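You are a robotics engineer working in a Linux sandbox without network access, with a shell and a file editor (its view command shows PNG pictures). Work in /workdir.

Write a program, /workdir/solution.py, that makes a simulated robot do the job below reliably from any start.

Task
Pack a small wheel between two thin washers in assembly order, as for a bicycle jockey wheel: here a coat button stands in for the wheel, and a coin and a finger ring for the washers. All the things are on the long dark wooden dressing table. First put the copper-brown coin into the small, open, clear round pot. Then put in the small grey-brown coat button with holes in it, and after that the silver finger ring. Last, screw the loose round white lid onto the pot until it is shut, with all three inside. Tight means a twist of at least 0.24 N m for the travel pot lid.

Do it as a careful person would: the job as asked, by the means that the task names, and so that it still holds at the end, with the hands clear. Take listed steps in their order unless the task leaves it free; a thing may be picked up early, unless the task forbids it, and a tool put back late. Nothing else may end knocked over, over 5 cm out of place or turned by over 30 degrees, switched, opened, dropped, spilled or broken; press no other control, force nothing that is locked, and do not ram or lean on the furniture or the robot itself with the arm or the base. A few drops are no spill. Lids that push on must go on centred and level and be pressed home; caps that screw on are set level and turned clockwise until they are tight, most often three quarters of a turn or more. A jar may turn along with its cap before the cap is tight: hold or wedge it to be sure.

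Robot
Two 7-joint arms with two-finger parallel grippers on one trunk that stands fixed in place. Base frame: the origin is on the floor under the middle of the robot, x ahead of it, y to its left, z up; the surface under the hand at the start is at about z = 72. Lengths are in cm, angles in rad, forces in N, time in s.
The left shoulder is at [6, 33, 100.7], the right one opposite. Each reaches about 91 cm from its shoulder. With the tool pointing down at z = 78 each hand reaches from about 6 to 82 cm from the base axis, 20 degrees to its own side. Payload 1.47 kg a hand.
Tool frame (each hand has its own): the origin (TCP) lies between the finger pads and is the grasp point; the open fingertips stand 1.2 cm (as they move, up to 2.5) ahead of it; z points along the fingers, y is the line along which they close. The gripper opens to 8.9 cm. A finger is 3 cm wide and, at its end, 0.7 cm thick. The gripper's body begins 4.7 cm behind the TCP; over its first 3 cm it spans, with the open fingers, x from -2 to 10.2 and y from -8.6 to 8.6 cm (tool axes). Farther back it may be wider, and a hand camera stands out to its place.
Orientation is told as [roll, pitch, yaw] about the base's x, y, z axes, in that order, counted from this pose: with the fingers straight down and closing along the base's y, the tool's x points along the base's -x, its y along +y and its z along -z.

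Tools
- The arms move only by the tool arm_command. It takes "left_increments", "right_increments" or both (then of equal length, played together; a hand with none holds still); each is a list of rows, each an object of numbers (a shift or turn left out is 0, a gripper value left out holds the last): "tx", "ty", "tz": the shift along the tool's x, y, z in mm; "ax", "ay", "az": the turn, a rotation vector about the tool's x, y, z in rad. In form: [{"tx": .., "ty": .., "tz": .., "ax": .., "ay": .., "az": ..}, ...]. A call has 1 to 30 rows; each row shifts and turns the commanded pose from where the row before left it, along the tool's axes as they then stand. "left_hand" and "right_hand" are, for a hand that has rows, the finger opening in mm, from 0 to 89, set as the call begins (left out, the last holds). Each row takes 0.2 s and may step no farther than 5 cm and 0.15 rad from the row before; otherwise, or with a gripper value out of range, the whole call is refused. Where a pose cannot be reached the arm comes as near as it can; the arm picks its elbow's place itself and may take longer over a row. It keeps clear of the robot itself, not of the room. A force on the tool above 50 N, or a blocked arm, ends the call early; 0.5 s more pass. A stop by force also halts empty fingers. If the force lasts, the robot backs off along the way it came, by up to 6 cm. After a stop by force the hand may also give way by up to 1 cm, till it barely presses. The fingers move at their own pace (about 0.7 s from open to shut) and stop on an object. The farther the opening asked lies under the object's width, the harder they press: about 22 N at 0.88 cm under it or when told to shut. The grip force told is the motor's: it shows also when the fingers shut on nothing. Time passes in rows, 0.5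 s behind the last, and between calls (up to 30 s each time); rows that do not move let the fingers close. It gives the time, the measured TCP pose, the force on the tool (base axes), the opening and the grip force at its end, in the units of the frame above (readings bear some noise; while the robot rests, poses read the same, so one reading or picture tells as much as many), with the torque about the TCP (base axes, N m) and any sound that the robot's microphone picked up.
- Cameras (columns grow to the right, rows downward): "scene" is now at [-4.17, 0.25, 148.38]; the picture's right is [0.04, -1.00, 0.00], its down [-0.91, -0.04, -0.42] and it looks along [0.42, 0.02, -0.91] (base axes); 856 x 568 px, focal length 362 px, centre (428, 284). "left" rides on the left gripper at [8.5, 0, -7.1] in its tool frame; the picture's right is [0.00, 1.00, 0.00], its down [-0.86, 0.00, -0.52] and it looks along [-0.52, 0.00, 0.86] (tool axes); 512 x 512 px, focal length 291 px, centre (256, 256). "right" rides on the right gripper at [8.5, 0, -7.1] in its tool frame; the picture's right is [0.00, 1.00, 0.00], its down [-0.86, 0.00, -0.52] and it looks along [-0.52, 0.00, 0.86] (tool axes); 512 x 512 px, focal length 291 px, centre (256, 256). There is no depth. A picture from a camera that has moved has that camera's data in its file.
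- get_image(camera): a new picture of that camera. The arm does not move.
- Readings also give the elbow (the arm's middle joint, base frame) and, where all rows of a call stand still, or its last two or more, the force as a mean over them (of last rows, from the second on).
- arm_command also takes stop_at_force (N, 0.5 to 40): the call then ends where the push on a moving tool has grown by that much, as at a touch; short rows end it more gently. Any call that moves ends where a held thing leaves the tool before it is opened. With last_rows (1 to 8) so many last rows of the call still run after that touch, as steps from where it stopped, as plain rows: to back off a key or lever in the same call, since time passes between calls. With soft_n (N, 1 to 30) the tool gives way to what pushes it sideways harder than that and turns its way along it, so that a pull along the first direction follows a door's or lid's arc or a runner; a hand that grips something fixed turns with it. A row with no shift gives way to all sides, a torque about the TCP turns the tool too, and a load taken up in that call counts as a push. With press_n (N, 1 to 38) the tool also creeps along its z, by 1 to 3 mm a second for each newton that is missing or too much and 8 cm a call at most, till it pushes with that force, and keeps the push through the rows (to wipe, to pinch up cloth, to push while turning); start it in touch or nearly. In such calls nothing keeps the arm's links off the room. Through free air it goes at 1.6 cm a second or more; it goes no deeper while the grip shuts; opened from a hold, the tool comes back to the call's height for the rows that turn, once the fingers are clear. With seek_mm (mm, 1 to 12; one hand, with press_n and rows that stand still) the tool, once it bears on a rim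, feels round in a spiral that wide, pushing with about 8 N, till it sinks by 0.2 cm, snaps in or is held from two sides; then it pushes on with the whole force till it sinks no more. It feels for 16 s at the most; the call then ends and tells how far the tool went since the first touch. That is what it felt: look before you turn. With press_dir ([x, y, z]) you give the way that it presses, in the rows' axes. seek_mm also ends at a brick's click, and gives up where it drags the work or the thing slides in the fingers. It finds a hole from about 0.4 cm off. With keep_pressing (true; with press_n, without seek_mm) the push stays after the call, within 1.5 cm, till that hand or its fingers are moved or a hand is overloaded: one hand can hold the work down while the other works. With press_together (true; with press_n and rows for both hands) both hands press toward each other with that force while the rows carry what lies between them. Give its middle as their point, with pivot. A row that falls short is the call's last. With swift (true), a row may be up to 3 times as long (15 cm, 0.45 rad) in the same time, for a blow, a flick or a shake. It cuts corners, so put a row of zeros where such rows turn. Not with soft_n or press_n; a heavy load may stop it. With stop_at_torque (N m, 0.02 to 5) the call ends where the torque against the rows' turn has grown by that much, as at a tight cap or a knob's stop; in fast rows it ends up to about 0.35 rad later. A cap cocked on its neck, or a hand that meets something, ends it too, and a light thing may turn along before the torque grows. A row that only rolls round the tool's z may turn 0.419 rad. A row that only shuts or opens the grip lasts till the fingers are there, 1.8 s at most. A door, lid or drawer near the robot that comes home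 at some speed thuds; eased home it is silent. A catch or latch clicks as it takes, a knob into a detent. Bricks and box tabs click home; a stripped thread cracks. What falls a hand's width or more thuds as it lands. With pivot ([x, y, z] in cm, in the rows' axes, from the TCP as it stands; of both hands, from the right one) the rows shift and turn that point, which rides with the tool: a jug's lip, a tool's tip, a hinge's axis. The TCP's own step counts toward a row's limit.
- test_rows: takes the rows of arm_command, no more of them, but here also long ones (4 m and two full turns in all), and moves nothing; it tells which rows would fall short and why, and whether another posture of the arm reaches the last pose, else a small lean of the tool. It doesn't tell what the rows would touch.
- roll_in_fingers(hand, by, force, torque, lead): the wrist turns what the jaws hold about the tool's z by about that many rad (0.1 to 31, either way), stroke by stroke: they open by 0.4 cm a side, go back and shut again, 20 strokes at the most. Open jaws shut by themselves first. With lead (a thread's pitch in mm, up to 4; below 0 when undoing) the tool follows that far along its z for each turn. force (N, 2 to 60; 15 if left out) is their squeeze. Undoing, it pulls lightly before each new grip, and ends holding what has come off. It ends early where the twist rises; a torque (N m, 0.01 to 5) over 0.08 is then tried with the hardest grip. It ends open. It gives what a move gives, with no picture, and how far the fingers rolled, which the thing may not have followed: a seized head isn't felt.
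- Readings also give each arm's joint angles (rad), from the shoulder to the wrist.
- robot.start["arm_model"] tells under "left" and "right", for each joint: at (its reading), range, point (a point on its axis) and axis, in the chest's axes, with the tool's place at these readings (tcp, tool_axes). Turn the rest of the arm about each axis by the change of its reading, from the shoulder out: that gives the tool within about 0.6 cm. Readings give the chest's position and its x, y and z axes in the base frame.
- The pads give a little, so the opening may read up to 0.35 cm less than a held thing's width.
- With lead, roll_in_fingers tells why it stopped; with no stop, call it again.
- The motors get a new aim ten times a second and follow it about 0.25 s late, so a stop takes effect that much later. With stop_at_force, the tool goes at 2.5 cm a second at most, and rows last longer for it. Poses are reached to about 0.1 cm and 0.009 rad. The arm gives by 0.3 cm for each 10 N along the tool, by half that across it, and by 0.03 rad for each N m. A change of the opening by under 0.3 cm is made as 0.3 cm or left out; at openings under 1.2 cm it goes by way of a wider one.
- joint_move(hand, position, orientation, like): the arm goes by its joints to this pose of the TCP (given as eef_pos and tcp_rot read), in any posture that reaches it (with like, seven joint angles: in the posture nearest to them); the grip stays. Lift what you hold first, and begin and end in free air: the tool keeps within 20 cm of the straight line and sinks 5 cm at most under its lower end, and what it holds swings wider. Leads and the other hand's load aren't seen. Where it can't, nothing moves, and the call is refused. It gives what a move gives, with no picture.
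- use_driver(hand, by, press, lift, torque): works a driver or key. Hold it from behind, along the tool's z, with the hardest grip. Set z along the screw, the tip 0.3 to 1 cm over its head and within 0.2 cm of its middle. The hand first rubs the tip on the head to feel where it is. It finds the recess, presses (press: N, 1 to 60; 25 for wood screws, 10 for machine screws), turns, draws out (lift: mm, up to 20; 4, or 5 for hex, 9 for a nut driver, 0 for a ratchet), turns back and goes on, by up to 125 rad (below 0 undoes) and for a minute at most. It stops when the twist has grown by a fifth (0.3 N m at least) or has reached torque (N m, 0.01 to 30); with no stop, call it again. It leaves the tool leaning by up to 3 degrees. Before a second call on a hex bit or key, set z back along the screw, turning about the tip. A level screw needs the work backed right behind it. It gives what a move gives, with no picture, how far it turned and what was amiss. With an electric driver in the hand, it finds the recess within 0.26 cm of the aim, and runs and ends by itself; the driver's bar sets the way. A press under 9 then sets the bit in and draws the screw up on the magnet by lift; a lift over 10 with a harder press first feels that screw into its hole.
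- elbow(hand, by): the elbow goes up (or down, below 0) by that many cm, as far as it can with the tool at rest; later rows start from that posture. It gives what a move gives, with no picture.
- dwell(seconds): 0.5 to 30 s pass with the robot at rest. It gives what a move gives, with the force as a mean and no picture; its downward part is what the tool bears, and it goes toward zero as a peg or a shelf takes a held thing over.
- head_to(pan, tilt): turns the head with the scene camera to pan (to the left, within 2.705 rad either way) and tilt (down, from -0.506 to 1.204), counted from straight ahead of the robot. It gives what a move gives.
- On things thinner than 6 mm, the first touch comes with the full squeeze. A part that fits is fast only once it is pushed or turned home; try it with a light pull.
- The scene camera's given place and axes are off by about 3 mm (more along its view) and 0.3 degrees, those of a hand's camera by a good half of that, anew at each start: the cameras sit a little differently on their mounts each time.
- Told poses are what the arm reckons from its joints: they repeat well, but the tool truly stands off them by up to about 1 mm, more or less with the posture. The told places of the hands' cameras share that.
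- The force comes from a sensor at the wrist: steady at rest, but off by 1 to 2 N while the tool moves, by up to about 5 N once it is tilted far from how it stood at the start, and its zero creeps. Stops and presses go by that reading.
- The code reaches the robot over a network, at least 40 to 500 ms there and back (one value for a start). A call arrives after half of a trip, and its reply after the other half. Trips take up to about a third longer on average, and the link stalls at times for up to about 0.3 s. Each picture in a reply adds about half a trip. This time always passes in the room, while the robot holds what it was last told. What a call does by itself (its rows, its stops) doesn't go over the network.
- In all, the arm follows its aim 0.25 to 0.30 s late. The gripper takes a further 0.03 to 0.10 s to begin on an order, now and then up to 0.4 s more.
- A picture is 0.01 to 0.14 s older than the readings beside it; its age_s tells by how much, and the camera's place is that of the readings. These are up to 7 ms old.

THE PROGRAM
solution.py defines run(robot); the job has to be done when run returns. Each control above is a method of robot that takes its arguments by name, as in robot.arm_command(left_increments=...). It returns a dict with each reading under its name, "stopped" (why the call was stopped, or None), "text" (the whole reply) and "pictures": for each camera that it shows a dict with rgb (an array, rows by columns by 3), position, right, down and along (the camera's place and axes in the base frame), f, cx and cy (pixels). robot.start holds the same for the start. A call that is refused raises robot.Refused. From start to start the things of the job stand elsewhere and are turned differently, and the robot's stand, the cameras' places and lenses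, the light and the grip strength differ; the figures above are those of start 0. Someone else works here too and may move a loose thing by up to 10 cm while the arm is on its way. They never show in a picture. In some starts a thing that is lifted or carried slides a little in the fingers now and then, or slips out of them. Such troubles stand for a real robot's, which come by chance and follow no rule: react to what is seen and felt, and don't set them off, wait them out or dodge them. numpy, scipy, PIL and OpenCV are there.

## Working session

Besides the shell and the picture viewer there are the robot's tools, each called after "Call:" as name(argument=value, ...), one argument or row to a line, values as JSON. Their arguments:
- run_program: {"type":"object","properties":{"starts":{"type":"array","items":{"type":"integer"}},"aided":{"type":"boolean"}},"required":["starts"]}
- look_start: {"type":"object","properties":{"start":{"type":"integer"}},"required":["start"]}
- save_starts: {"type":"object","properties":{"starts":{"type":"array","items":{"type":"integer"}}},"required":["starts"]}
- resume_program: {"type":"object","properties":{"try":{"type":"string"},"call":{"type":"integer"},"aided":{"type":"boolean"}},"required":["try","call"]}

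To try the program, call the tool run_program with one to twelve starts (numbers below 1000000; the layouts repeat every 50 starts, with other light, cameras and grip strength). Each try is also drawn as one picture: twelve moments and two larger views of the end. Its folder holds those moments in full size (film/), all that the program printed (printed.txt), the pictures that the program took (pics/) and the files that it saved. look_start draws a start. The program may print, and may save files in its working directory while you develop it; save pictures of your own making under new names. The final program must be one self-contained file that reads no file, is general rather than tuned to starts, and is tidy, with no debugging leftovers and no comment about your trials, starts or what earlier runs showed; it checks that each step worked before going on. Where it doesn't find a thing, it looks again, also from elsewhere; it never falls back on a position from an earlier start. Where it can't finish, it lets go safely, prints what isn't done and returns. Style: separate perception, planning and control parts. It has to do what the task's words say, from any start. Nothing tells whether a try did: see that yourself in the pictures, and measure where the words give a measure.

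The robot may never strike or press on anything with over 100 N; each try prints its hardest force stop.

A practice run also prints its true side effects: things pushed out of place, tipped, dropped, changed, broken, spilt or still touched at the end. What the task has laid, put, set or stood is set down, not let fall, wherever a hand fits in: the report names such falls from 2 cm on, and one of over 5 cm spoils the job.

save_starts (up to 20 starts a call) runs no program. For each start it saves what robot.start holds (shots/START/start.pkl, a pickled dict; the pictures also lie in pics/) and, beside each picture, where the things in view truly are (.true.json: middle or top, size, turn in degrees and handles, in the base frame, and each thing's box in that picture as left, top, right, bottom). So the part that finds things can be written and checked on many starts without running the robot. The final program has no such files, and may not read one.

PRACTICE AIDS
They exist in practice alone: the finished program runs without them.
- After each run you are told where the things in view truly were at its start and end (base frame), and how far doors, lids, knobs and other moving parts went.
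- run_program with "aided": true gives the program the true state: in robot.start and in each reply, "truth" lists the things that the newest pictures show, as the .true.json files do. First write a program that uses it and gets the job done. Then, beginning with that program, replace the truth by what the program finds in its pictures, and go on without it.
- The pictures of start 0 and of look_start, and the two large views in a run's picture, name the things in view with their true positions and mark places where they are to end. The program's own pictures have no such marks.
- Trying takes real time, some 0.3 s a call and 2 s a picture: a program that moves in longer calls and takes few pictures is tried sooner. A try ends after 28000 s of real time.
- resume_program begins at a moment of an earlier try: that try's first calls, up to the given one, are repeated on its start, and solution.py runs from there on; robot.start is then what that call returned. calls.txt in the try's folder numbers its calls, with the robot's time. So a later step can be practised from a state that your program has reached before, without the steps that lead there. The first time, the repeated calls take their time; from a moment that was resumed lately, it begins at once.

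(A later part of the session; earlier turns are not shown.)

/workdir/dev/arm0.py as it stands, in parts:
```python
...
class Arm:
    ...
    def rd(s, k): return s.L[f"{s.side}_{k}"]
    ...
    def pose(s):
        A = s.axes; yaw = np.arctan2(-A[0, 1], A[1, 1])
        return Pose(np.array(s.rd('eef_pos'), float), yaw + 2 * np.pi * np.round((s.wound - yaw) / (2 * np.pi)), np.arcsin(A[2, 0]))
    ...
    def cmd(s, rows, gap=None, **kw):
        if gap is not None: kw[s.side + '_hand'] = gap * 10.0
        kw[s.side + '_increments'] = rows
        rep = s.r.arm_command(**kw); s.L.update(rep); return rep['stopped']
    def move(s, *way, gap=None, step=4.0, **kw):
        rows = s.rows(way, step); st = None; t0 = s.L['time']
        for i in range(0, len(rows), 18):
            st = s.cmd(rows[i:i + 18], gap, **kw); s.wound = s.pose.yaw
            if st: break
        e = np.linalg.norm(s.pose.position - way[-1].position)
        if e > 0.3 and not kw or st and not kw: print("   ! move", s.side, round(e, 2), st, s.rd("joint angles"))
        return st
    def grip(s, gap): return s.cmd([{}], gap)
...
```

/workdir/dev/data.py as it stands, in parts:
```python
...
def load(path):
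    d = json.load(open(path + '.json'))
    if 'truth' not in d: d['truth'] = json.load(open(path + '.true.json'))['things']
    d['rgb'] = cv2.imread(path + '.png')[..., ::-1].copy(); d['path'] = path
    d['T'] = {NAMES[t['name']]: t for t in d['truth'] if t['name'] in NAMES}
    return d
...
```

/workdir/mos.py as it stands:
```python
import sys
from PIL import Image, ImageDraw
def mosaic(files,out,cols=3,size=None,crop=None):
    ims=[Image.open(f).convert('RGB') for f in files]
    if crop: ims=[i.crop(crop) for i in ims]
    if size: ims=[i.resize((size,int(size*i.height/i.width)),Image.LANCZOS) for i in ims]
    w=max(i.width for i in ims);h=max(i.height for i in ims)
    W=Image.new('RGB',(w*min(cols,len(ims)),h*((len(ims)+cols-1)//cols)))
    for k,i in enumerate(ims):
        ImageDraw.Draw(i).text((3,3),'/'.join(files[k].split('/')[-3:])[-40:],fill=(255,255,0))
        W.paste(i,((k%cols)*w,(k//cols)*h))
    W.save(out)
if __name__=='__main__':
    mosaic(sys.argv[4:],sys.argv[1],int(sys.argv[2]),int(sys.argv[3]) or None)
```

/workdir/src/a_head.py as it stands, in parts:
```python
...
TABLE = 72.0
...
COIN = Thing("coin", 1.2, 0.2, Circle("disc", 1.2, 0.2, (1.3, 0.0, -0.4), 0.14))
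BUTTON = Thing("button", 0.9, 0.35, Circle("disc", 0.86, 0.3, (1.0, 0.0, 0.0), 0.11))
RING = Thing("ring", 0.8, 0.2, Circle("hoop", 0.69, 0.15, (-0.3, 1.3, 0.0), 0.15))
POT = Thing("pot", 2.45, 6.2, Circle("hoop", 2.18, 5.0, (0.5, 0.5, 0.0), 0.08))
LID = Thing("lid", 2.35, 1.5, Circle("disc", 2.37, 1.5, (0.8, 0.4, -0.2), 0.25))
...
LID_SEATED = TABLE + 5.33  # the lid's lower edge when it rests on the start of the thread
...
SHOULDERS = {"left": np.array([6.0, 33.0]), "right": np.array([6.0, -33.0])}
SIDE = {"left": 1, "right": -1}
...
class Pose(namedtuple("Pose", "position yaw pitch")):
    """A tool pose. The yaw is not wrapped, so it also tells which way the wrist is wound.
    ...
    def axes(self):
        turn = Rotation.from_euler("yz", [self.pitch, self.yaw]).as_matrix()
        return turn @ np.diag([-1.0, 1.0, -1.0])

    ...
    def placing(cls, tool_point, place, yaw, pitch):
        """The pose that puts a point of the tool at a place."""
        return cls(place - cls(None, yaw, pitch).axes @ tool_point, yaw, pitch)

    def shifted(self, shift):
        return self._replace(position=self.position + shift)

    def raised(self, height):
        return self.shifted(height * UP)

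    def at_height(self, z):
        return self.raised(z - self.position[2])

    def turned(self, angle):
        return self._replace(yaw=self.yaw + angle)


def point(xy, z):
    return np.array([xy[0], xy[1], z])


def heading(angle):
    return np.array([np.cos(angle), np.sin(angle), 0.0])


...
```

View /workdir/start0/pics/000_scene.png

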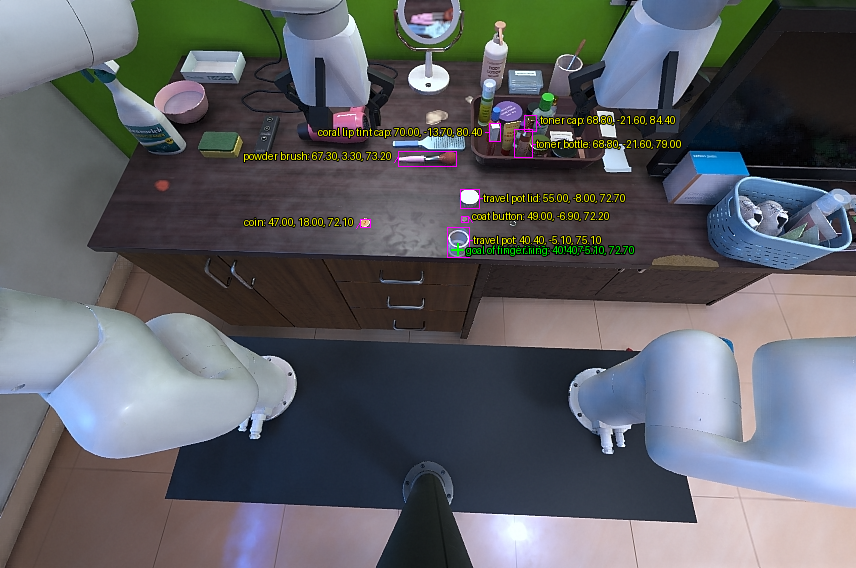

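```bash
cd /workdir && cat tab.py && python3 tab.py | head -50
```

```text
import json,pickle,glob,os,sys
for s in sorted(int(x) for x in os.listdir('shots')):
    d=pickle.load(open(f'shots/{s}/start.pkl','rb'))
    th={}
    for c in ('scene','left','right'):
        for t in json.load(open(f'shots/{s}/pics/000_{c}.true.json'))['things']:
            th[t['name']]=t
    out=f'{s:3d} '
    for n in ('coin','coat button','finger ring','travel pot','travel pot lid'):
        t=th.get(n)
        out+= (f"{n[-4:]} {t['centre'][0]:.0f},{t['centre'][1]:.0f} s{t['size'][0]},{t['size'][2]} | " if t else f'{n} ?? | ')
    print(out, th['travel pot']['foot_top_z'], d['head pan, tilt'], [round(x) for x in d['left_eef_pos']],[round(x) for x in d['right_eef_pos']])
  0 coin 47,18 s2.4,0.2 | tton 49,-7 s1.8,0.4 | ring 48,-19 s1.6,0.2 |  pot 40,-5 s4.9,6.2 |  lid 55,-8 s4.7,1.5 |  [72.0, 78.2] [0.042, 1.14] [44, 15, 106] [39, -25, 110]
  1 coin 57,18 s2.4,0.2 | tton 60,-6 s1.8,0.4 | ring 57,-16 s1.6,0.2 |  pot 62,0 s4.9,6.2 |  lid 65,-8 s4.7,1.5 |  [72.0, 78.2] [0.298, 0.852] [38, 11, 108] [41, -21, 107]
  2 coin 51,12 s2.4,0.2 | tton 52,-8 s1.8,0.4 | ring 52,-22 s1.6,0.2 |  pot 55,6 s4.9,6.2 |  lid 60,-13 s4.7,1.5 |  [72.0, 78.2] [0.194, 1.011] [44, 15, 107] [44, -16, 107]
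  3 coin 51,19 s2.4,0.2 | tton 54,-5 s1.8,0.4 | ring 52,-17 s1.6,0.2 |  pot 65,10 s4.9,6.2 |  lid 60,-8 s4.7,1.5 |  [72.0, 78.2] [-0.253, 0.997] [43, 18, 106] [43, -17, 107]
  4 coin 50,21 s2.4,0.2 | tton 54,-1 s1.8,0.4 | ring 50,-11 s1.6,0.2 |  pot 60,10 s4.9,6.2 |  lid 60,-3 s4.7,1.5 |  [72.0, 78.2] [0.449, 0.97] [41, 21, 108] [38, -9, 108]
  5 coin 52,13 s2.4,0.2 | tton 52,-12 s1.8,0.4 | ring 52,-21 s1.6,0.2 |  pot 48,0 s4.9,6.2 |  lid 60,-13 s4.7,1.5 |  [72.0, 78.2] [0.208, 1.066] [43, 16, 107] [40, -23, 109]
  6 coin 51,17 s2.4,0.2 | tton 52,-7 s1.8,0.4 | ring 53,-19 s1.6,0.2 |  pot 53,0 s4.9,6.2 |  lid 60,-8 s4.7,1.5 |  [72.0, 78.2] [-0.264, 0.909] [43, 16, 101] [43, -16, 105]
  7 coin 54,20 s2.4,0.2 | tton 50,-6 s1.8,0.4 | ring 52,-17 s1.6,0.2 |  pot 54,28 s4.9,6.2 |  lid 60,-8 s4.7,1.5 |  [72.0, 78.2] [0.182, 0.871] [46, 27, 99] [38, -10, 107]
  8 coin 52,12 s2.4,0.2 | tton 52,-12 s1.8,0.4 | ring 53,-20 s1.6,0.2 |  pot 45,-11 s4.9,6.2 |  lid 60,-13 s4.7,1.5 |  [72.0, 78.2] [0.047, 0.81] [50, 9, 106] [39, -24, 105]
  9 coin 52,18 s2.4,0.2 | tton 48,-5 s1.8,0.4 | ring 52,-17 s1.6,0.2 |  pot 53,5 s4.9,6.2 |  lid 60,-8 s4.7,1.5 |  [72.0, 78.2] [-0.014, 0.953] [47, 25, 101] [42, -20, 101]
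 10 coin 47,12 s2.4,0.2 | tton 50,-9 s1.8,0.4 | ring 48,-24 s1.6,0.2 |  pot 44,-12 s4.9,6.2 |  lid 55,-13 s4.7,1.5 |  [72.0, 78.2] [-0.099, 0.801] [39, 4, 109] [42, -35, 105]
 11 coin 46,19 s2.4,0.2 | tton 45,-4 s1.8,0.4 | ring 46,-19 s1.6,0.2 |  pot 60,11 s4.9,6.2 |  lid 55,-8 s4.7,1.5 |  [72.0, 78.2] [0.173, 1.068] [46, 23, 103] [49, -22, 100]
 12 coin 56,21 s2.4,0.2 | tton 59,1 s1.8,0.4 | ring 57,-12 s1.6,0.2 |  pot 66,12 s4.9,6.2 |  lid 65,-3 s4.7,1.5 |  [72.0, 78.2] [0.429, 1.016] [42, 19, 104] [44, -15, 99]
 13 coin 58,20 s2.4,0.2 | tton 57,-4 s1.8,0.4 | ring 57,-18 s1.6,0.2 |  pot 67,13 s4.9,6.2 |  lid 65,-8 s4.7,1.5 |  [72.0, 78.2] [0.099, 0.984] [41, 22, 108] [42, -19, 102]
 14 coin 49,19 s2.4,0.2 | tton 48,-3 s1.8,0.4 | ring 47,-17 s1.6,0.2 |  pot 57,12 s4.9,6.2 |  lid 55,-8 s4.7,1.5 |  [72.0, 78.2] [0.077, 1.096] [40, 23, 108] [45, -11, 105]
 15 coin 51,11 s2.4,0.2 | tton 54,-10 s1.8,0.4 | ring 52,-22 s1.6,0.2 |  pot 51,20 s4.9,6.2 |  lid 60,-13 s4.7,1.5 |  [72.0, 78.2] [-0.002, 0.969] [36, 16, 110] [42, -19, 101]
 16 coin 52,24 s2.4,0.2 | tton 53,1 s1.8,0.4 | ring 52,-13 s1.6,0.2 |  pot 56,32 s4.9,6.2 |  lid 60,-3 s4.7,1.5 |  [72.0, 78.2] [0.297, 0.915] [47, 34, 106] [45, -10, 104]
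 17 coin 47,14 s2.4,0.2 | tton 47,-8 s1.8,0.4 | ring 46,-23 s1.6,0.2 |  pot 45,-18 s4.9,6.2 |  lid 55,-13 s4.7,1.5 |  [72.0, 78.2] [0.131, 0.965] [46, 6, 101] [41, -33, 110]
 18 coin 52,18 s2.4,0.2 | tton 49,-6 s1.8,0.4 | ring 51,-18 s1.6,0.2 |  pot 47,1 s4.9,6.2 |  lid 60,-8 s4.7,1.5 |  [72.0, 78.2] [0.129, 0.85] [43, 17, 105] [41, -21, 103]
 19 coin 52,18 s2.4,0.2 | tton 53,-4 s1.8,0.4 | ring 52,-17 s1.6,0.2 |  pot 48,-11 s4.9,6.2 |  lid 60,-8 s4.7,1.5 |  [72.0, 78.2] [0.169, 0.768] [38, 8, 110] [42, -19, 108]
 20 coin 52,13 s2.4,0.2 | tton 49,-12 s1.8,0.4 | ring 50,-22 s1.6,0.2 |  pot 52,21 s4.9,6.2 |  lid 60,-13 s4.7,1.5 |  [72.0, 78.2] [-0.168, 0.768] [41, 22, 107] [37, -14, 110]
 21 coin 59,25 s2.4,0.2 | tton 58,-1 s1.8,0.4 | ring 59,-14 s1.6,0.2 |  pot 70,27 s4.9,6.2 |  lid 65,-3 s4.7,1.5 |  [72.0, 78.2] [0.229, 1.014] [45, 28, 103] [44, -13, 105]
 22 coin 52,13 s2.4,0.2 | tton 50,-10 s1.8,0.4 | ring 54,-21 s1.6,0.2 |  pot 63,15 s4.9,6.2 |  lid 60,-13 s4.7,1.5 |  [72.0, 78.2] [0.168, 0.778] [35, 17, 110] [42, -19, 105]
 23 coin 49,13 s2.4,0.2 | tton 48,-9 s1.8,0.4 | ring 49,-20 s1.6,0.2 |  pot 57,10 s4.9,6.2 |  lid 55,-13 s4.7,1.5 |  [72.0, 78.2] [-0.03, 0.901] [44, 14, 101] [41, -21, 105]
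 24 coin 54,13 s2.4,0.2 | tton 52,-11 s1.8,0.4 | ring 53,-20 s1.6,0.2 |  pot 48,4 s4.9,6.2 |  lid 60,-13 s4.7,1.5 |  [72.0, 78.2] [-0.173, 1.122] [44, 14, 100] [42, -20, 107]
 25 coin 47,18 s2.4,0.2 | tton 49,-5 s1.8,0.4 | ring 47,-17 s1.6,0.2 |  pot 47,13 s4.9,6.2 |  lid 55,-8 s4.7,1.5 |  [72.0, 78.2] [-0.258, 0.974] [41, 21, 108] [38, -8, 108]
 26 coin 50,18 s2.4,0.2 | tton 53,-6 s1.8,0.4 | ring 52,-17 s1.6,0.2 |  pot 57,1 s4.9,6.2 |  lid 60,-8 s4.7,1.5 |  [72.0, 78.2] [0.288, 0.836] [43, 18, 105] [43, -18, 107]
 27 coin 47,18 s2.4,0.2 | tton 47,-5 s1.8,0.4 | ring 47,-17 s1.6,0.2 |  pot 53,25 s4.9,6.2 |  lid 55,-8 s4.7,1.5 |  [72.0, 78.2] [0.422, 0.874] [39, 26, 108] [46, -9, 104]
 28 coin 56,24 s2.4,0.2 | tton 58,-2 s1.8,0.4 | ring 57,-12 s1.6,0.2 |  pot 68,24 s4.9,6.2 |  lid 65,-3 s4.7,1.5 |  [72.0, 78.2] [0.129, 0.997] [39, 26, 110] [45, -10, 103]
 29 coin 57,18 s2.4,0.2 | tton 54,-3 s1.8,0.4 | ring 58,-18 s1.6,0.2 |  pot 57,-12 s4.9,6.2 | travel pot lid ?? |  [72.0, 78.2] [-0.133, 0.911] [38, 11, 107] [35, -18, 110]
 30 coin 52,23 s2.4,0.2 | tton 50,1 s1.8,0.4 | ring 51,-12 s1.6,0.2 |  pot 63,17 s4.9,6.2 |  lid 60,-3 s4.7,1.5 |  [72.0, 78.2] [0.021, 1.061] [44, 28, 102] [44, -14, 103]
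 31 coin 54,15 s2.4,0.2 | tton 50,-8 s1.8,0.4 | ring 54,-20 s1.6,0.2 |  pot 57,21 s4.9,6.2 |  lid 60,-13 s4.7,1.5 |  [72.0, 78.2] [-0.337, 0.77] [39, 25, 108] [43, -18, 103]
 32 coin 57,21 s2.4,0.2 | tton 55,0 s1.8,0.4 | ring 57,-14 s1.6,0.2 |  pot 66,23 s4.9,6.2 |  lid 65,-3 s4.7,1.5 |  [72.0, 78.2] [-0.028, 0.901] [42, 33, 106] [39, -6, 108]
 33 coin 52,13 s2.4,0.2 | tton 55,-8 s1.8,0.4 | ring 53,-20 s1.6,0.2 |  pot 66,15 s4.9,6.2 |  lid 60,-13 s4.7,1.5 |  [72.0, 78.2] [0.117, 0.976] [41, 21, 108] [42, -19, 106]
 34 coin 54,20 s2.4,0.2 | tton 52,-4 s1.8,0.4 | ring 52,-17 s1.6,0.2 |  pot 59,26 s4.9,6.2 |  lid 60,-8 s4.7,1.5 |  [72.0, 78.2] [0.344, 1.014] [46, 27, 100] [46, -6, 104]
 35 coin 57,24 s2.4,0.2 | tton 54,-1 s1.8,0.4 | ring 56,-13 s1.6,0.2 |  pot 73,23 s4.9,6.2 |  lid 65,-3 s4.7,1.5 |  [72.0, 78.2] [-0.154, 0.836] [47, 26, 100] [38, -11, 109]
 36 coin 58,20 s2.4,0.2 | tton 57,-4 s1.8,0.4 | ring 57,-17 s1.6,0.2 |  pot 70,10 s4.9,6.2 |  lid 65,-8 s4.7,1.5 |  [72.0, 78.2] [0.323, 0.668] [40, 24, 106] [37, -13, 108]
 37 coin 52,23 s2.4,0.2 | tton 53,-1 s1.8,0.4 | ring 51,-14 s1.6,0.2 |  pot 46,16 s4.9,6.2 |  lid 60,-3 s4.7,1.5 |  [72.0, 78.2] [0.368, 1.065] [42, 28, 104] [46, -7, 102]
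 38 coin 52,24 s2.4,0.2 | tton 54,0 s1.8,0.4 | ring 51,-14 s1.6,0.2 |  pot 46,11 s4.9,6.2 |  lid 60,-3 s4.7,1.5 |  [72.0, 78.2] [-0.152, 1.107] [46, 27, 102] [43, -16, 107]
 39 coin 56,20 s2.4,0.2 | tton 58,-4 s1.8,0.4 | ring 56,-16 s1.6,0.2 |  pot 51,-10 s4.9,6.2 |  lid 65,-8 s4.7,1.5 |  [72.0, 78.2] [-0.202, 0.922] [44, 13, 106] [41, -27, 105]
```

```bash
cd /workdir && cat runs/015_start21/printed.txt | cut -c1-260 | head -70; python3 -c "
import json
d=json.load(open('shots/3/pics/000_scene.true.json'))
for t in d['things']: print({k:v for k,v in t.items() if k not in ('box',)})
" | cut -c1-300
```

```text
{'coin': [58.7, 25.0], 'button': [58.4, -0.6], 'ring': [58.6, -13.8], 'pot': [69.8, 26.9], 'lid': [65.0, -3.0]}
{'every row is in reach': ''} every row is in reach
   ! move left 0.12 None 2 2.4 [2.225, -0.848, -2.171, 2.494, 0.148, -0.51, -1.054]
   ! move left 0.09 None 1 1.9 [2.25, -0.909, -2.208, 2.478, 0.126, -0.55, -1.079]
coin left dy -0.4 z -0.04 lat -0.03 2.4 2.4 None t 30.3
  dropped [-0.3  0.3 -2.6] 0 None
   ! move left 0.08 None 1 1.9 [2.889, -0.941, -2.321, 2.154, 0.154, -0.368, -1.021]
   ! move left 0.21 None 7 2.2 [2.826, -0.682, -2.236, 2.213, 0.234, -0.218, -0.937]
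button left dy -0.4 z -0.02 lat -0.01 1.8 1.8 None t 50.9
  dropped [ 0.   0.1 -1.6] 90 None
   ! move left 0.22 None 2 1.8 [3.06, -1.155, -2.361, 1.623, -1.497, 0.035, 0.473]
ring left dy -0.4 z -0.05 lat -0.03 0.28 0.28 None t 74.0
   ! move left 0.27 None 14 3.6 [2.147, -0.986, -2.129, 1.939, -1.698, 0.136, 0.675]
  dropped [ 0.8 -0.9 -2.4] 170 None
holder touch -0.7816067891548357
held 4.8 [2.176, -1.18, -2.14, 1.831, -0.623, 0.37, 2.26] [-0.5, 0.0, -0.4]
carried None 0.008393210845156318 4.8 [57.2  7.9 75.1] 1
   ! move right 3.32 None 3 1.8 [0.478, 1.251, -0.291, 0.312, 0.272, 1.59, -2.749]
lid 4.72 t 133.3
over None 4.72 [57.2  7.9 86.3] 0
touch [ 0.1  -0.04  0.  ] [ 0.04 -0.02  0.1 ] F [-0.2, -0.3, 0.2] M -0.01 0.05 4.72 [0. 0. 3.] 50.0 0 82.0 stopped in row 18 (right hand): the force on the tool changed by as much as was asked; the
turn 0 [ 0.07 -0.03  0.06] F [-2.4, -1.2, 4.6] M 0.04 0.01 4.72 [0. 0. 3.] 15.0 0 82.0 None
   ! move right 0.32 None 5 1.8 [1.18, 1.002, -0.808, 1.293, 0.73, 1.143, 1.014]
turn 1 [ 0.11 -0.04 -0.25] F [-2.3, -1.4, 4.7] M 0.04 0.06 4.68 [0.  0.  2.9] -19.0 0 82.0 None
   ! move right 0.33 None 5 1.8 [1.15, 0.99, -0.759, 1.288, 0.693, 1.122, 1.025]
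turn 2 [ 0.19 -0.09 -0.47] F [-1.7, -4.7, 4.9] M 0.04 0.09 4.68 [0.  0.1 2.9] -52.0 0 82.0 None
   ! move right 0.25 None 5 1.9 [1.124, 0.977, -0.717, 1.285, 0.656, 1.117, 1.049]
turn 3 [ 0.27 -0.1  -0.7 ] F [-1.7, -8.0, 7.9] M -0.05 0.26 4.72 [0.  0.  2.8] -85.0 0 82.0 None
   ! move right 0.29 None 5 1.9 [1.096, 0.974, -0.677, 1.265, 0.62, 1.115, 1.077]
turn 4 [ 0.33  0.06 -0.67] F [-0.1, -5.6, 3.2] M 0.0 0.07 4.68 [0.  0.  2.9] -95.0 1 81.0 None
turn 5 [ 0.29  0.18 -0.59] F [-1.5, -4.3, 0.7] M 0.09 -0.06 4.64 [0.  0.  2.9] -99.0 1 80.0 None
turn 6 [ 0.26  0.15 -0.44] F [-3.0, -2.5, 5.6] M 0.04 0.05 4.72 [0.  0.  2.9] -93.0 1 79.0 None
   ! move right 0.31 None 5 1.8 [1.037, 0.93, -0.571, 1.283, 0.517, 1.082, 1.107]
turn 7 [ 0.37 -0.11 -0.6 ] F [-3.0, -3.5, 4.0] M 0.0 0.14 4.68 [0.  0.  2.8] -125.0 1 79.0 None
   ! move right 0.29 None 5 2.0 [1.019, 0.923, -0.539, 1.286, 0.49, 1.061, 1.117]
turn 8 [ 0.39 -0.09 -0.81] F [-2.3, -9.2, 7.8] M -0.03 0.27 4.72 [0.  0.1 2.8] -136.0 1 79.0 None
turn 9 [ 0.31 -0.15 -0.81] F [-3.8, -13.0, 10.9] M 0.08 0.29 4.72 [0.  0.  2.7] -136.0 1 78.0 None
turn 10 [ 0.27 -0.07 -0.79] F [-2.0, -10.8, 3.5] M 0.53 -0.33 4.72 [0.  0.1 2.8] -135.0 1 78.0 None
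dwell [ 0.3  -0.14 -0.75] F [2.5, -4.4, 4.3] M -0.04 0.06 4.72 [-0.1  0.1  2.9] -106.0 1 77.0 None
open [ 0.39 -0.23 -0.72] F [0.7, -3.5, 1.8] M 0.0 0.05 5.6 [0.  0.1 2.9] -106.0 1 77.0 None
   ! move right 0.58 None 3 1.4 [1.002, 0.771, -0.49, 1.269, 0.349, 1.178, 1.203]
back None
end 251.6 [69.8 26.9 75.1] [69.9 26.8 75.1]
{'name': 'coin', 'centre': [51.2, 18.8, 72.1], 'size': [2.4, 2.4, 0.2], 'yaw': 21.0, 'tilt': 0, 'foot_top_z': [72.0, 72.2]}
{'name': 'travel pot', 'centre': [65.0, 9.7, 75.1], 'size': [4.9, 4.9, 6.2], 'yaw': -92.0, 'tilt': 0, 'foot_top_z': [72.0, 78.2]}
{'name': 'coat button', 'centre': [54.5, -4.8, 72.2], 'size': [1.8, 1.8, 0.4], 'yaw': 35.0, 'tilt': 0, 'foot_top_z': [72.0, 72.3]}
{'name': 'finger ring', 'centre': [52.0, -17.0, 72.1], 'size': [1.6, 1.6, 0.2], 'yaw': -90.0, 'tilt': 0, 'foot_top_z': [72.0, 72.2]}
{'name': 'toner cap', 'centre': [73.8, -21.6, 84.4], 'size': [2.0, 2.0, 3.2], 'yaw': -40.0, 'tilt': 0, 'foot_top_z': [82.8, 86.0]}
{'name': 'travel pot lid', 'centre': [60.0, -8.0, 72.7], 'size': [4.7, 4.7, 1.5], 'yaw': -90.0, 'tilt': 0, 'foot_top_z': [72.0, 73.5]}
{'name': 'coral lip tint cap', 'centre': [75.0, -13.7, 80.4], 'size': [1.8, 1.8, 4.2], 'yaw': -78.0, 'tilt': 0, 'foot_top_z': [78.3, 82.5]}
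{'name': 'toner bottle', 'centre': [73.8, -21.6, 79.0], 'size': [2.8, 2.8, 13.3], 'yaw': -40.0, 'tilt': 0, 'foot_top_z': [72.4, 85.7]}
{'name': 'sun cream tube', 'centre': [76.2, -18.1, 77.9], 'size': [4.4, 2.6, 9.0], 'yaw': 105.0, 'tilt': 180, 'foot_top_z': [73.4, 82.4]}
```

```bash
cd /workdir && cat > dev/x5.py <<'EOF'
def run(robot):
    L = dict(robot.start); T = {}; n = [0]
    names = {'coin': COIN, 'coat button': BUTTON, 'finger ring': RING, 'travel pot': POT, 'travel pot lid': LID}
    def tr(th):
        for t in L.get('truth') or []:
            if t['name'] in names: T[names[t['name']]] = t
        return np.array(T[th]['centre'])
    def look(a, tag):
        rep = robot.get_image(camera=a.side); L.update(rep); p = rep['pictures'][a.side]; tr(COIN)
        nm = f"v{n[0]:02d}_{tag}"; n[0] += 1
        cv2.imwrite(nm + '.png', p['rgb'][..., ::-1])
        d = {k: (np.array(v).tolist()) for k, v in p.items() if k != 'rgb'}; d['truth'] = [t for t in rep['truth'] if t['name'] in names]; d['tcp'] = a.pose.position.tolist(); d['axes'] = a.axes.tolist(); d['gap'] = a.rd('finger_gap'); d['side'] = a.side
        json.dump(d, open(nm + '.json', 'w'))
    tr(COIN)
    A = {h: Arm(robot, L, h) for h in ('left', 'right')}; left, right = A['left'], A['right']
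    def phi(a, xy): d = xy[:2] - SHOULDERS[a.side]; return np.arctan2(d[1], d[0])
    def nat(a, xy): return phi(a, xy) + SIDE[a.side] * np.pi
    def jm(a, P, like=None):
        s = SIDE[a.side]; f = phi(a, P.position)
        like = like or [-s * f, 0.5, 0, 2.2, 0, 1 - 2 * P.pitch, s * (P.yaw - f) - np.pi]
        rpy = Rotation.from_matrix(P.axes @ np.diag([-1., 1, -1])).as_euler('xyz')
        L.update(robot.joint_move(hand=a.side, position=P.position.tolist(), orientation=rpy.tolist(), like=[float(x) for x in like])); a.wound = P.yaw
    def park(a): xy = np.array([48., SIDE[a.side] * 37]); jm(a, Pose(point(xy, 94), nat(a, xy), 0.55))
    park(right); pot = tr(POT); lid = tr(LID)
    def holdpose(c, hy, p=0.8): return Pose.placing(np.array([-1.5, 0, 2.3]), point(c, TABLE + 0.3 + 3 * np.sin(p)) + 0.5 * heading(hy), hy + 2 * np.pi, -p)
    f = phi(left, pot); hy = f - 0.8; H = holdpose(pot, hy); back = -heading(hy) * 6
    jm(left, H.shifted(back).at_height(92), [-f, .55, 0, 2.1, 1.6, .6, .7]); left.grip(7); look(left, 'prehold')
    left.move(H.shifted(back).raised(8)); look(left, 'prehold2'); left.move(H.shifted(back).raised(1), H); left.grip(0); print('held', left.rd('finger_gap'), left.rd('contact_force'), left.rd('grasp_force'), left.rd('joint angles'))
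    a = right; face = hy - np.pi; pot = tr(POT)
    S = Pose(point(pot, LID_SEATED + 0.5 + 2.33), face, 0.)
    G = Pose(point(lid, TABLE + 0.5 + 2.33), face, 0.)
    jm(a, G.at_height(92)); a.grip(6.2)
    a.move(S.at_height(92), S.raised(7)); look(a, 'potV7');a.move(S.raised(4.5)); look(a, 'potV4'); a.move(S.raised(8), G.at_height(88), G.raised(8)); look(a, 'lidV8'); a.move(G.raised(4.2)); look(a, 'lidV4')
    a.move(G.raised(0.5), step=2); a.move(G); a.grip(0); look(a, 'lidgrip'); print('lid', a.rd('finger_gap'), a.rd('grasp_force'), 't', L['time'])
    S = S.turned(0.3)
    a.move(G.at_height(83), S.at_height(83), S.raised(1.5), step=2); look(a, 'lidover')
    def show(tag): print(tag, (a.pose.position - S.position).round(2), round(a.pose.yaw - face, 2), 'F', a.rd('contact_force'), 'M', a.rd('moment')[2], left.rd('moment')[2], a.rd('finger_gap'), T[LID]['yaw'] if tr(LID)[0] else 0, T[POT]['yaw'], str(L['stopped'])[:70], [k for k in L['text'].split('\n') if 'sound' in k.lower() or 'crack' in k])
    show('over'); a.move(S.raised(-0.5), step=0.1, stop_at_force=3); show('touch')
    if a.pose.position[2] > S.position[2] + 0.3: a.cmd([{}] * 2, press_n=10, seek_mm=4); show('seek')
    if a.pose.position[2] > S.position[2] + 0.3: return
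    P = a.pose; z = P.position[2] - 0.1
    for k in range(12):
        a.move(P.at_height(z - 0.1)); a.cmd([{'az': 0.06, 'tz': 0.03}] * 10, stop_at_torque=0.15); a.wound = a.pose.yaw; show(f'turn {k}')
        if L['stopped']: break
        a.grip(5.4); a.move(P.at_height(z)); a.grip(0)
    print(L['text'][-500:])
    for k in range(14):
        if a.pose.yaw < face - 0.33: a.grip(5.4); show('open'); a.move(P.at_height(z)); a.grip(0); show('shut')
        a.cmd([{'az': 0.03}, {}]); a.wound = a.pose.yaw; show(f'fine {k}')
    a.grip(5.6); show('open'); a.move(S.raised(8)); look(a, 'done'); park(a)
    left.grip(7); left.move(H.shifted(back).raised(0.5), H.shifted(back).raised(14)); print('end', L['time'], pot, tr(POT))
EOF
cat src/a_head.py dev/arm0.py dev/x5.py > solution.py
```

```text
(no output)
```

Call:
run_program(
  starts=[9,24],
  aided=true,
)

```text
start 9: the program ran to its end; ended at 142 s after 82 calls; force stops 0; side effects: none; picture: runs/019_start9/film.png
truly, at the start (base frame, cm): coin middle [52.0, 18.0, 72.1], turned -90.0 degrees; travel pot middle [53.4, 4.6, 75.1], turned 143.0 degrees; coat button middle [48.3, -5.1, 72.2], turned -164.0 degrees; finger ring middle [52.0, -17.0, 72.1], turned -90.0 degrees; travel pot lid middle [60.0, -8.0, 72.7], turned -90.0 degrees; toner cap middle [73.8, -21.6, 84.4], turned -40.0 degrees; coral lip tint cap middle [75.0, -13.7, 80.4], turned -78.0 degrees; toner bottle middle [73.8, -21.6, 79.0], turned -40.0 degrees; sun cream tube middle [76.2, -18.1, 77.9], turned 105.0 degrees; eye cream jar lid middle [75.6, -26.3, 76.2], turned -90.0 degrees; coral lip tint middle [75.0, -13.7, 75.8], turned -78.0 degrees; violet perfume cap middle [79.0, -21.3, 78.8], turned -40.0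 degrees; hair dryer middle [85.8, 29.3, 75.4], turned 90.0 degrees; eye cream jar middle [75.6, -26.3, 74.5], turned -90.0 degrees; serum cap middle [80.7, -14.3, 81.0], turned -160.0 degrees; sun cream tube cap middle [76.2, -18.1, 73.3], turned 105.0 degrees
truly, at the end (base frame, cm): coin middle [52.0, 18.0, 72.1], turned -90.0 degrees; travel pot middle [53.3, 4.5, 75.1], turned 145.0 degrees; coat button middle [48.3, -5.1, 72.2], turned -164.0 degrees; finger ring middle [52.0, -17.0, 72.1], turned -90.0 degrees; travel pot lid middle [53.3, 4.5, 77.8], turned 25.0 degrees; powder brush middle [72.3, 3.3, 73.2], turned -32.0 degrees; toner cap middle [73.8, -21.6, 84.4], turned -40.0 degrees; top chest drawer middle [61.2, 8.9, 58.8], slid to 0.0 (shut 0.0, open 32.8); toner bottle middle [73.8, -21.6, 79.0], turned -40.0 degrees; hair brush middle [78.5, 3.0, 73.2], turned -86.0 degrees; television power button middle [68.1, -58.0, 75.9], slid to -0.0 (shut 0.0, open 0.2); eye cream jar lid middle [75.6, -26.3, 76.2], turned -90.0 degrees; powder compact lid middle [76.3, -33.7, 73.9], turned to -0.0 degrees (shut 0.0, open 110.0); powder compact middle [76.4, -33.7, 72.9], turned -90.0 degrees; eye cream jar middle [75.6, -26.3, 74.5], turned -90.0 degrees; cloudy pouch middle [75.0, -47.5, 72.6]
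truly, parts that move: television power button slides from 0 (shut) to 2 (open) mm: -0 at the start, -0 to -0 on the way, -0 at the end; powder compact lid turns from 0 (shut) to 110 (open) degrees: -0 at the start, -0 to -0 on the way, -0 at the end; top chest drawer slides from 0 (shut) to 328 (open) mm: 0 at the start, 0 to 0 on the way, 0 at the end
 144.0 None []
turn 2 [ 0.    0.02 -0.26] -0.3 F [-0.5, 0.5, 2.2] M 0.04 -0.05 4.67 -168.0 144.0 None []
turn 3 [-0.02 -0.01 -0.37] -0.29 F [0.3, 0.2, -0.7] M 0.04 -0.06 4.67 158.0 144.0 None []
turn 4 [-0.04 -0.05 -0.26] -0.3 F [0.7, -0.2, 2.2] M 0.03 -0.06 4.73 124.0 145.0 None []
turn 5 [-0.01 -0.02 -0.27] -0.3 F [0.0, -0.6, 2.4] M 0.05 -0.08 4.67 89.0 145.0 None []
turn 6 [-0.02  0.03 -0.26] -0.3 F [0.0, -0.6, 2.2] M 0.05 -0.04 4.67 55.0 145.0 None []
turn 7 [ 0.02 -0.08 -0.2 ] 0.12 F [0.1, -0.3, 0.9] M -0.12 0.13 4.73 45.0 145.0 stopped in row 4 (right hand): the torque grew by the amount asked; th []
9]
right_moment: [-0.04, 0.05, -0.12]
right_finger_gap: 4.73
right_grasp_force: 27.6
right_joint angles: [0.688, 0.639, -0.023, 1.642, 0.023, 0.86, 1.869]
right_elbow: [22.79, -19.29, 121.11]
right joints allow a turn about the tool's z of: [1.745, -5.411]
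chest position: [0.0, -0.01, 100.72]
chest axes: [[1.0, 0.0, 0.0], [0.0, 1.0, 0.0], [0.0, 0.0, 1.0]]
head pan, tilt: [-0.014, 0.953]
stopped in row 4 (right hand): the torque grew by the amount asked; the commanded pose is now the measured one
fine 0 [ 0.01 -0.04 -0.21] 0.1 F [0.0, -0.5, 0.1] M 0.21 -0.2 4.73 44.0 145.0 None []
fine 1 [ 0.01 -0.05 -0.21] 0.08 F [0.1, -0.5, -0.4] M 0.24 -0.23 4.73 43.0 145.0 None []
fine 2 [ 0.   -0.05 -0.21] 0.05 F [0.3, -0.3, 0.0] M 0.26 -0.29 4.73 41.0 145.0 None []
fine 3 [ 0.   -0.05 -0.21] 0.02 F [0.1, -0.5, -0.2] M 0.29 -0.27 4.73 39.0 145.0 None []
fine 4 [ 0.   -0.05 -0.21] -0.01 F [0.3, -0.5, -0.5] M 0.31 -0.3 4.73 38.0 145.0 None []
fine 5 [-0.01 -0.05 -0.21] -0.04 F [0.2, -0.3, -0.2] M 0.34 -0.34 4.73 36.0 145.0 None []
fine 6 [-0.02 -0.05 -0.22] -0.07 F [0.5, -0.6, -0.4] M 0.38 -0.39 4.73 34.0 145.0 None []
fine 7 [-0.03 -0.04 -0.22] -0.1 F [0.5, -0.4, -0.6] M 0.41 -0.41 4.73 32.0 144.0 None []
fine 8 [-0.02 -0.05 -0.22] -0.13 F [0.5, -0.3, -0.3] M 0.44 -0.45 4.73 31.0 144.0 None []
fine 9 [-0.02 -0.05 -0.22] -0.16 F [0.5, 0.0, -0.3] M 0.45 -0.46 4.73 29.0 144.0 None []
fine 10 [-0.03 -0.05 -0.22] -0.19 F [0.3, -0.2, -0.3] M 0.46 -0.45 4.73 27.0 144.0 None []
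fine 11 [-0.03 -0.05 -0.23] -0.22 F [0.7, -0.4, -0.3] M 0.45 -0.46 4.73 26.0 144.0 None []
fine 12 [ 0.01 -0.01 -0.23] -0.25 F [-0.1, -0.6, -0.3] M 0.52 -0.5 4.73 24.0 144.0 None []
fine 13 [-0.03 -0.01 -0.22] -0.27 F [-0.8, -1.3, -0.2] M 0.87 -0.86 4.73 23.0 144.0 None []
open [ 0.02 -0.02 -0.21] -0.29 F [0.5, -0.1, -0.3] M 0.0 -0.01 5.59 25.0 145.0 None []
end 142.2 [53.3  4.5 75.1] [53.3  4.5 75.1]

start 24: the program ran to its end; ended at 154 s after 86 calls; force stops 0; side effects: none; picture: runs/019_start24/film.png
truly, at the start (base frame, cm): coin middle [53.5, 13.2, 72.1], turned 11.0 degrees; travel pot middle [48.2, 4.2, 75.1], turned 6.0 degrees; coat button middle [51.8, -11.4, 72.2], turned 156.0 degrees; finger ring middle [52.8, -20.4, 72.1], turned -65.0 degrees; travel pot lid middle [60.0, -13.0, 72.7], turned -90.0 degrees; toner cap middle [73.8, -26.6, 84.4], turned -40.0 degrees; coral lip tint cap middle [75.0, -18.7, 80.4], turned -78.0 degrees; powder brush middle [72.3, -1.7, 73.2], turned -32.0 degrees; toner bottle middle [73.8, -26.6, 79.0], turned -40.0 degrees
truly, at the end (base frame, cm): coin middle [53.5, 13.2, 72.1], turned 11.0 degrees; travel pot middle [48.2, 4.0, 75.1], turned -4.0 degrees; coat button middle [51.8, -11.4, 72.2], turned 156.0 degrees; finger ring middle [52.8, -20.4, 72.1], turned -65.0 degrees; travel pot lid middle [48.2, 4.0, 77.8], turned 13.0 degrees; toner cap middle [73.8, -26.6, 84.4], turned -40.0 degrees; toner bottle middle [73.8, -26.6, 79.0], turned -40.0 degrees; eye cream jar lid middle [75.6, -31.3, 76.2], turned -90.0 degrees; powder brush middle [72.3, -1.7, 73.2], turned -32.0 degrees; top chest drawer middle [61.2, 3.9, 58.8], slid to 0.0 (shut 0.0, open 32.8); eye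 cream jar middle [75.6, -31.3, 74.5], turned -90.0 degrees; powder compact lid middle [76.3, -38.7, 73.9], turned to -0.0 degrees (shut 0.0, open 110.0); coral lip tint cap middle [75.0, -18.7, 80.4], turned -78.0 degrees; powder compact middle [76.4, -38.7, 72.9], turned -90.0 degrees; sun cream tube middle [76.2, -23.1, 77.9], turned 105.0 degrees; violet perfume cap middle [79.0, -26.3, 78.8], turned -40.0 degrees
truly, parts that move: powder compact lid turns from 0 (shut) to 110 (open) degrees: -0 at the start, -0 to -0 on the way, -0 at the end; television power button slides from 0 (shut) to 2 (open) mm: -0 at the start, -0 to -0 on the way, -0 at the end; top chest drawer slides from 0 (shut) to 328 (open) mm: 0 at the start, 0 to 0 on the way, 0 at the end; middle chest drawer slides from 0 (shut) to 328 (open) mm: 0 at the start, 0 to 0 on the way, 0 at the end
 -1.3, 5.0] M 0.04 -0.02 4.72 118.0 3.0 None []
   ! move right 0.31 None [0.696, 0.52, 0.031, 1.847, -0.035, 0.777, 1.857]
turn 5 [-0.08  0.   -0.29] -0.31 F [-0.2, -1.9, -2.9] M 0.05 -0.06 4.68 84.0 3.0 None []
turn 6 [-0.06  0.04 -0.14] -0.31 F [-0.1, -0.2, -0.1] M 0.05 -0.07 4.68 50.0 3.0 None []
turn 7 [-0.05  0.   -0.14] 0.02 F [0.6, 0.3, 0.4] M -0.2 0.17 4.72 34.0 3.0 stopped in row 6 (right hand): the torque grew by the amount asked; th []
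.4]
right_moment: [0.03, -0.02, -0.2]
right_finger_gap: 4.72
right_grasp_force: 27.4
right_joint angles: [0.754, 0.517, -0.031, 1.843, 0.012, 0.784, 2.096]
right_elbow: [19.99, -20.11, 123.59]
right joints allow a turn about the tool's z of: [1.571, -5.76]
chest position: [-0.01, 0.0, 100.72]
chest axes: [[1.0, 0.0, 0.0], [0.0, 1.0, 0.0], [0.0, 0.0, 1.0]]
head pan, tilt: [-0.173, 1.122]
stopped in row 6 (right hand): the torque grew by the amount asked; the commanded pose is now the measured one
fine 0 [-0.1   0.02 -0.14] 0.0 F [-0.1, -0.4, -0.1] M 0.17 -0.17 4.72 33.0 2.0 None []
fine 1 [-0.09  0.02 -0.14] -0.02 F [0.1, -0.4, -0.2] M 0.21 -0.23 4.72 31.0 2.0 None []
fine 2 [-0.1   0.02 -0.14] -0.05 F [-0.1, -0.4, -0.2] M 0.26 -0.27 4.72 29.0 2.0 None []
fine 3 [-0.07 -0.02 -0.13] -0.09 F [0.3, -0.7, -0.3] M 0.0 -0.02 4.72 27.0 0.0 None []
fine 4 [-0.08 -0.02 -0.12] -0.12 F [0.2, -1.9, -0.1] M 0.15 -0.17 4.72 26.0 -1.0 None []
fine 5 [-0.09 -0.01 -0.11] -0.15 F [-0.2, -3.2, 0.7] M 0.25 -0.28 4.72 24.0 -2.0 None []
fine 6 [-0.09 -0.01 -0.12] -0.17 F [-0.1, -3.4, 0.5] M 0.29 -0.3 4.72 23.0 -3.0 None []
fine 7 [-0.09 -0.01 -0.12] -0.2 F [-0.5, -3.5, 0.7] M 0.32 -0.31 4.72 21.0 -3.0 None []
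fine 8 [-0.09 -0.01 -0.11] -0.23 F [-0.3, -2.6, -0.1] M 0.34 -0.35 4.72 19.0 -3.0 None []
fine 9 [-0.1  -0.03 -0.12] -0.26 F [-0.5, -3.2, 0.2] M 0.36 -0.39 4.72 18.0 -3.0 None []
fine 10 [-0.1   0.01 -0.11] -0.29 F [-0.5, -3.3, 0.3] M 0.38 -0.39 4.72 16.0 -4.0 None []
fine 11 [-0.14  0.   -0.11] -0.32 F [-0.4, -2.9, 0.2] M 0.41 -0.43 4.72 14.0 -4.0 None []
fine 12 [-0.15 -0.03 -0.12] -0.35 F [0.0, -2.1, -0.3] M 0.43 -0.46 4.72 12.0 -4.0 None []
open [-0.13  0.09 -0.11] -0.36 F [0.0, -0.5, -0.2] M 0.0 -0.01 5.4 13.0 -4.0 None []
shut [-0.05 -0.08 -0.07] 0.29 F [-0.1, -0.4, -0.3] M -0.01 -0.01 4.68 13.0 -4.0 None []
fine 13 [-0.08 -0.09 -0.07] 0.27 F [-0.7, -1.0, -0.1] M 0.44 -0.44 4.68 12.0 -4.0 None []
open [-0.03 -0.04 -0.07] 0.25 F [-0.1, -0.3, -0.4] M 0.0 -0.03 5.56 13.0 -4.0 None []
end 154.1 [48.2  4.2 75.1] [48.2  4.  75.1]
```

```bash
cd /workdir && head -9 runs/019_start9/printed.txt | cut -c1-200; head -16 runs/019_start24/printed.txt | cut -c1-200
python3 mos.py /tmp/m.png 4 400 runs/019_start24/v0[0-8]*.png runs/019_start9/v0[0-2]*.png
```

```text
held 4.79 [-0.2, 0.1, 0.2] 27.3 [0.421, 0.524, -0.073, 2.15, 1.646, 0.668, 0.691]
lid 4.73 27.9 t 36.6
over [-0.09 -0.01  1.51] 0.3 F [0.3, -0.3, -0.2] M 0.0 -0.04 4.67 -66.0 143.0 None []
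touch [-0.03 -0.01 -0.15] 0.3 F [0.8, 0.4, 0.5] M 0.03 -0.05 4.67 -66.0 144.0 stopped in row 18 (right hand): the force on the tool changed by as mu []
turn 0 [-0.06 -0.04 -0.18] -0.3 F [1.7, 0.9, 3.0] M 0.05 -0.04 4.67 -100.0 144.0 None []
turn 1 [-0.03 -0.02 -0.27] -0.29 F [0.6, -0.2, 2.4] M 0.04 -0.1 4.73 -134.0 144.0 None []
turn 2 [ 0.    0.02 -0.26] -0.3 F [-0.5, 0.5, 2.2] M 0.04 -0.05 4.67 -168.0 144.0 None []
turn 3 [-0.02 -0.01 -0.37] -0.29 F [0.3, 0.2, -0.7] M 0.04 -0.06 4.67 158.0 144.0 None []
turn 4 [-0.04 -0.05 -0.26] -0.3 F [0.7, -0.2, 2.2] M 0.03 -0.06 4.73 124.0 145.0 None []
held 4.87 [0.1, -0.1, 0.6] 27.7 [0.291, 0.443, 0.094, 2.285, 1.656, 0.627, 0.59]
lid 4.72 27.7 t 31.2
over [-0.15 -0.04  1.44] 0.3 F [0.0, -0.2, 0.1] M 0.0 -0.04 4.72 -73.0 6.0 None []
touch [-0.09 -0.05  0.78] 0.3 F [-0.1, -0.3, -0.1] M 0.0 -0.03 4.72 -73.0 6.0 stopped in row 8 (right hand): the force on the tool changed by as muc []
seek [-0.06  0.02  0.03] 0.29 F [-1.6, 0.7, 6.9] M 0.05 -0.04 4.72 -73.0 6.0 None []
turn 0 [-0.03  0.04 -0.02] -0.29 F [-2.8, -0.3, 10.1] M 0.04 0.01 4.72 -107.0 6.0 None []
   ! move right 0.79 None [0.66, 0.527, 0.065, 1.85, -0.049, 0.773, 1.864]
   ! move right 0.45 None [0.665, 0.52, 0.061, 1.852, -0.052, 0.773, 1.868]
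turn 1 [-0.12 -0.25 -0.5 ] -0.31 F [2.6, -0.9, -5.2] M 0.05 -0.13 4.72 -141.0 6.0 None []
   ! move right 0.52 None [0.674, 0.51, 0.059, 1.841, -0.04, 0.791, 1.869]
   ! move right 0.6 None [0.67, 0.51, 0.061, 1.838, -0.037, 0.794, 1.862]
turn 2 [0.01 0.26 0.36] -0.31 F [-2.8, -0.2, 6.7] M 0.05 0.0 4.68 -174.0 6.0 None []
   ! move right 0.57 None [0.679, 0.52, 0.047, 1.854, -0.042, 0.766, 1.862]
turn 3 [-0.14 -0.07 -0.4 ] -0.31 F [2.5, -2.1, -4.8] M 0.05 -0.12 4.68 152.0 3.0 None []
   ! move right 0.33 None [0.681, 0.513, 0.047, 1.84, -0.024, 0.789, 1.845]
turn 4 [-0.05  0.09  0.12] -0.31 F [-1.8, -1.3, 5.0] M 0.04 -0.02 4.72 118.0 3.0 None []
```

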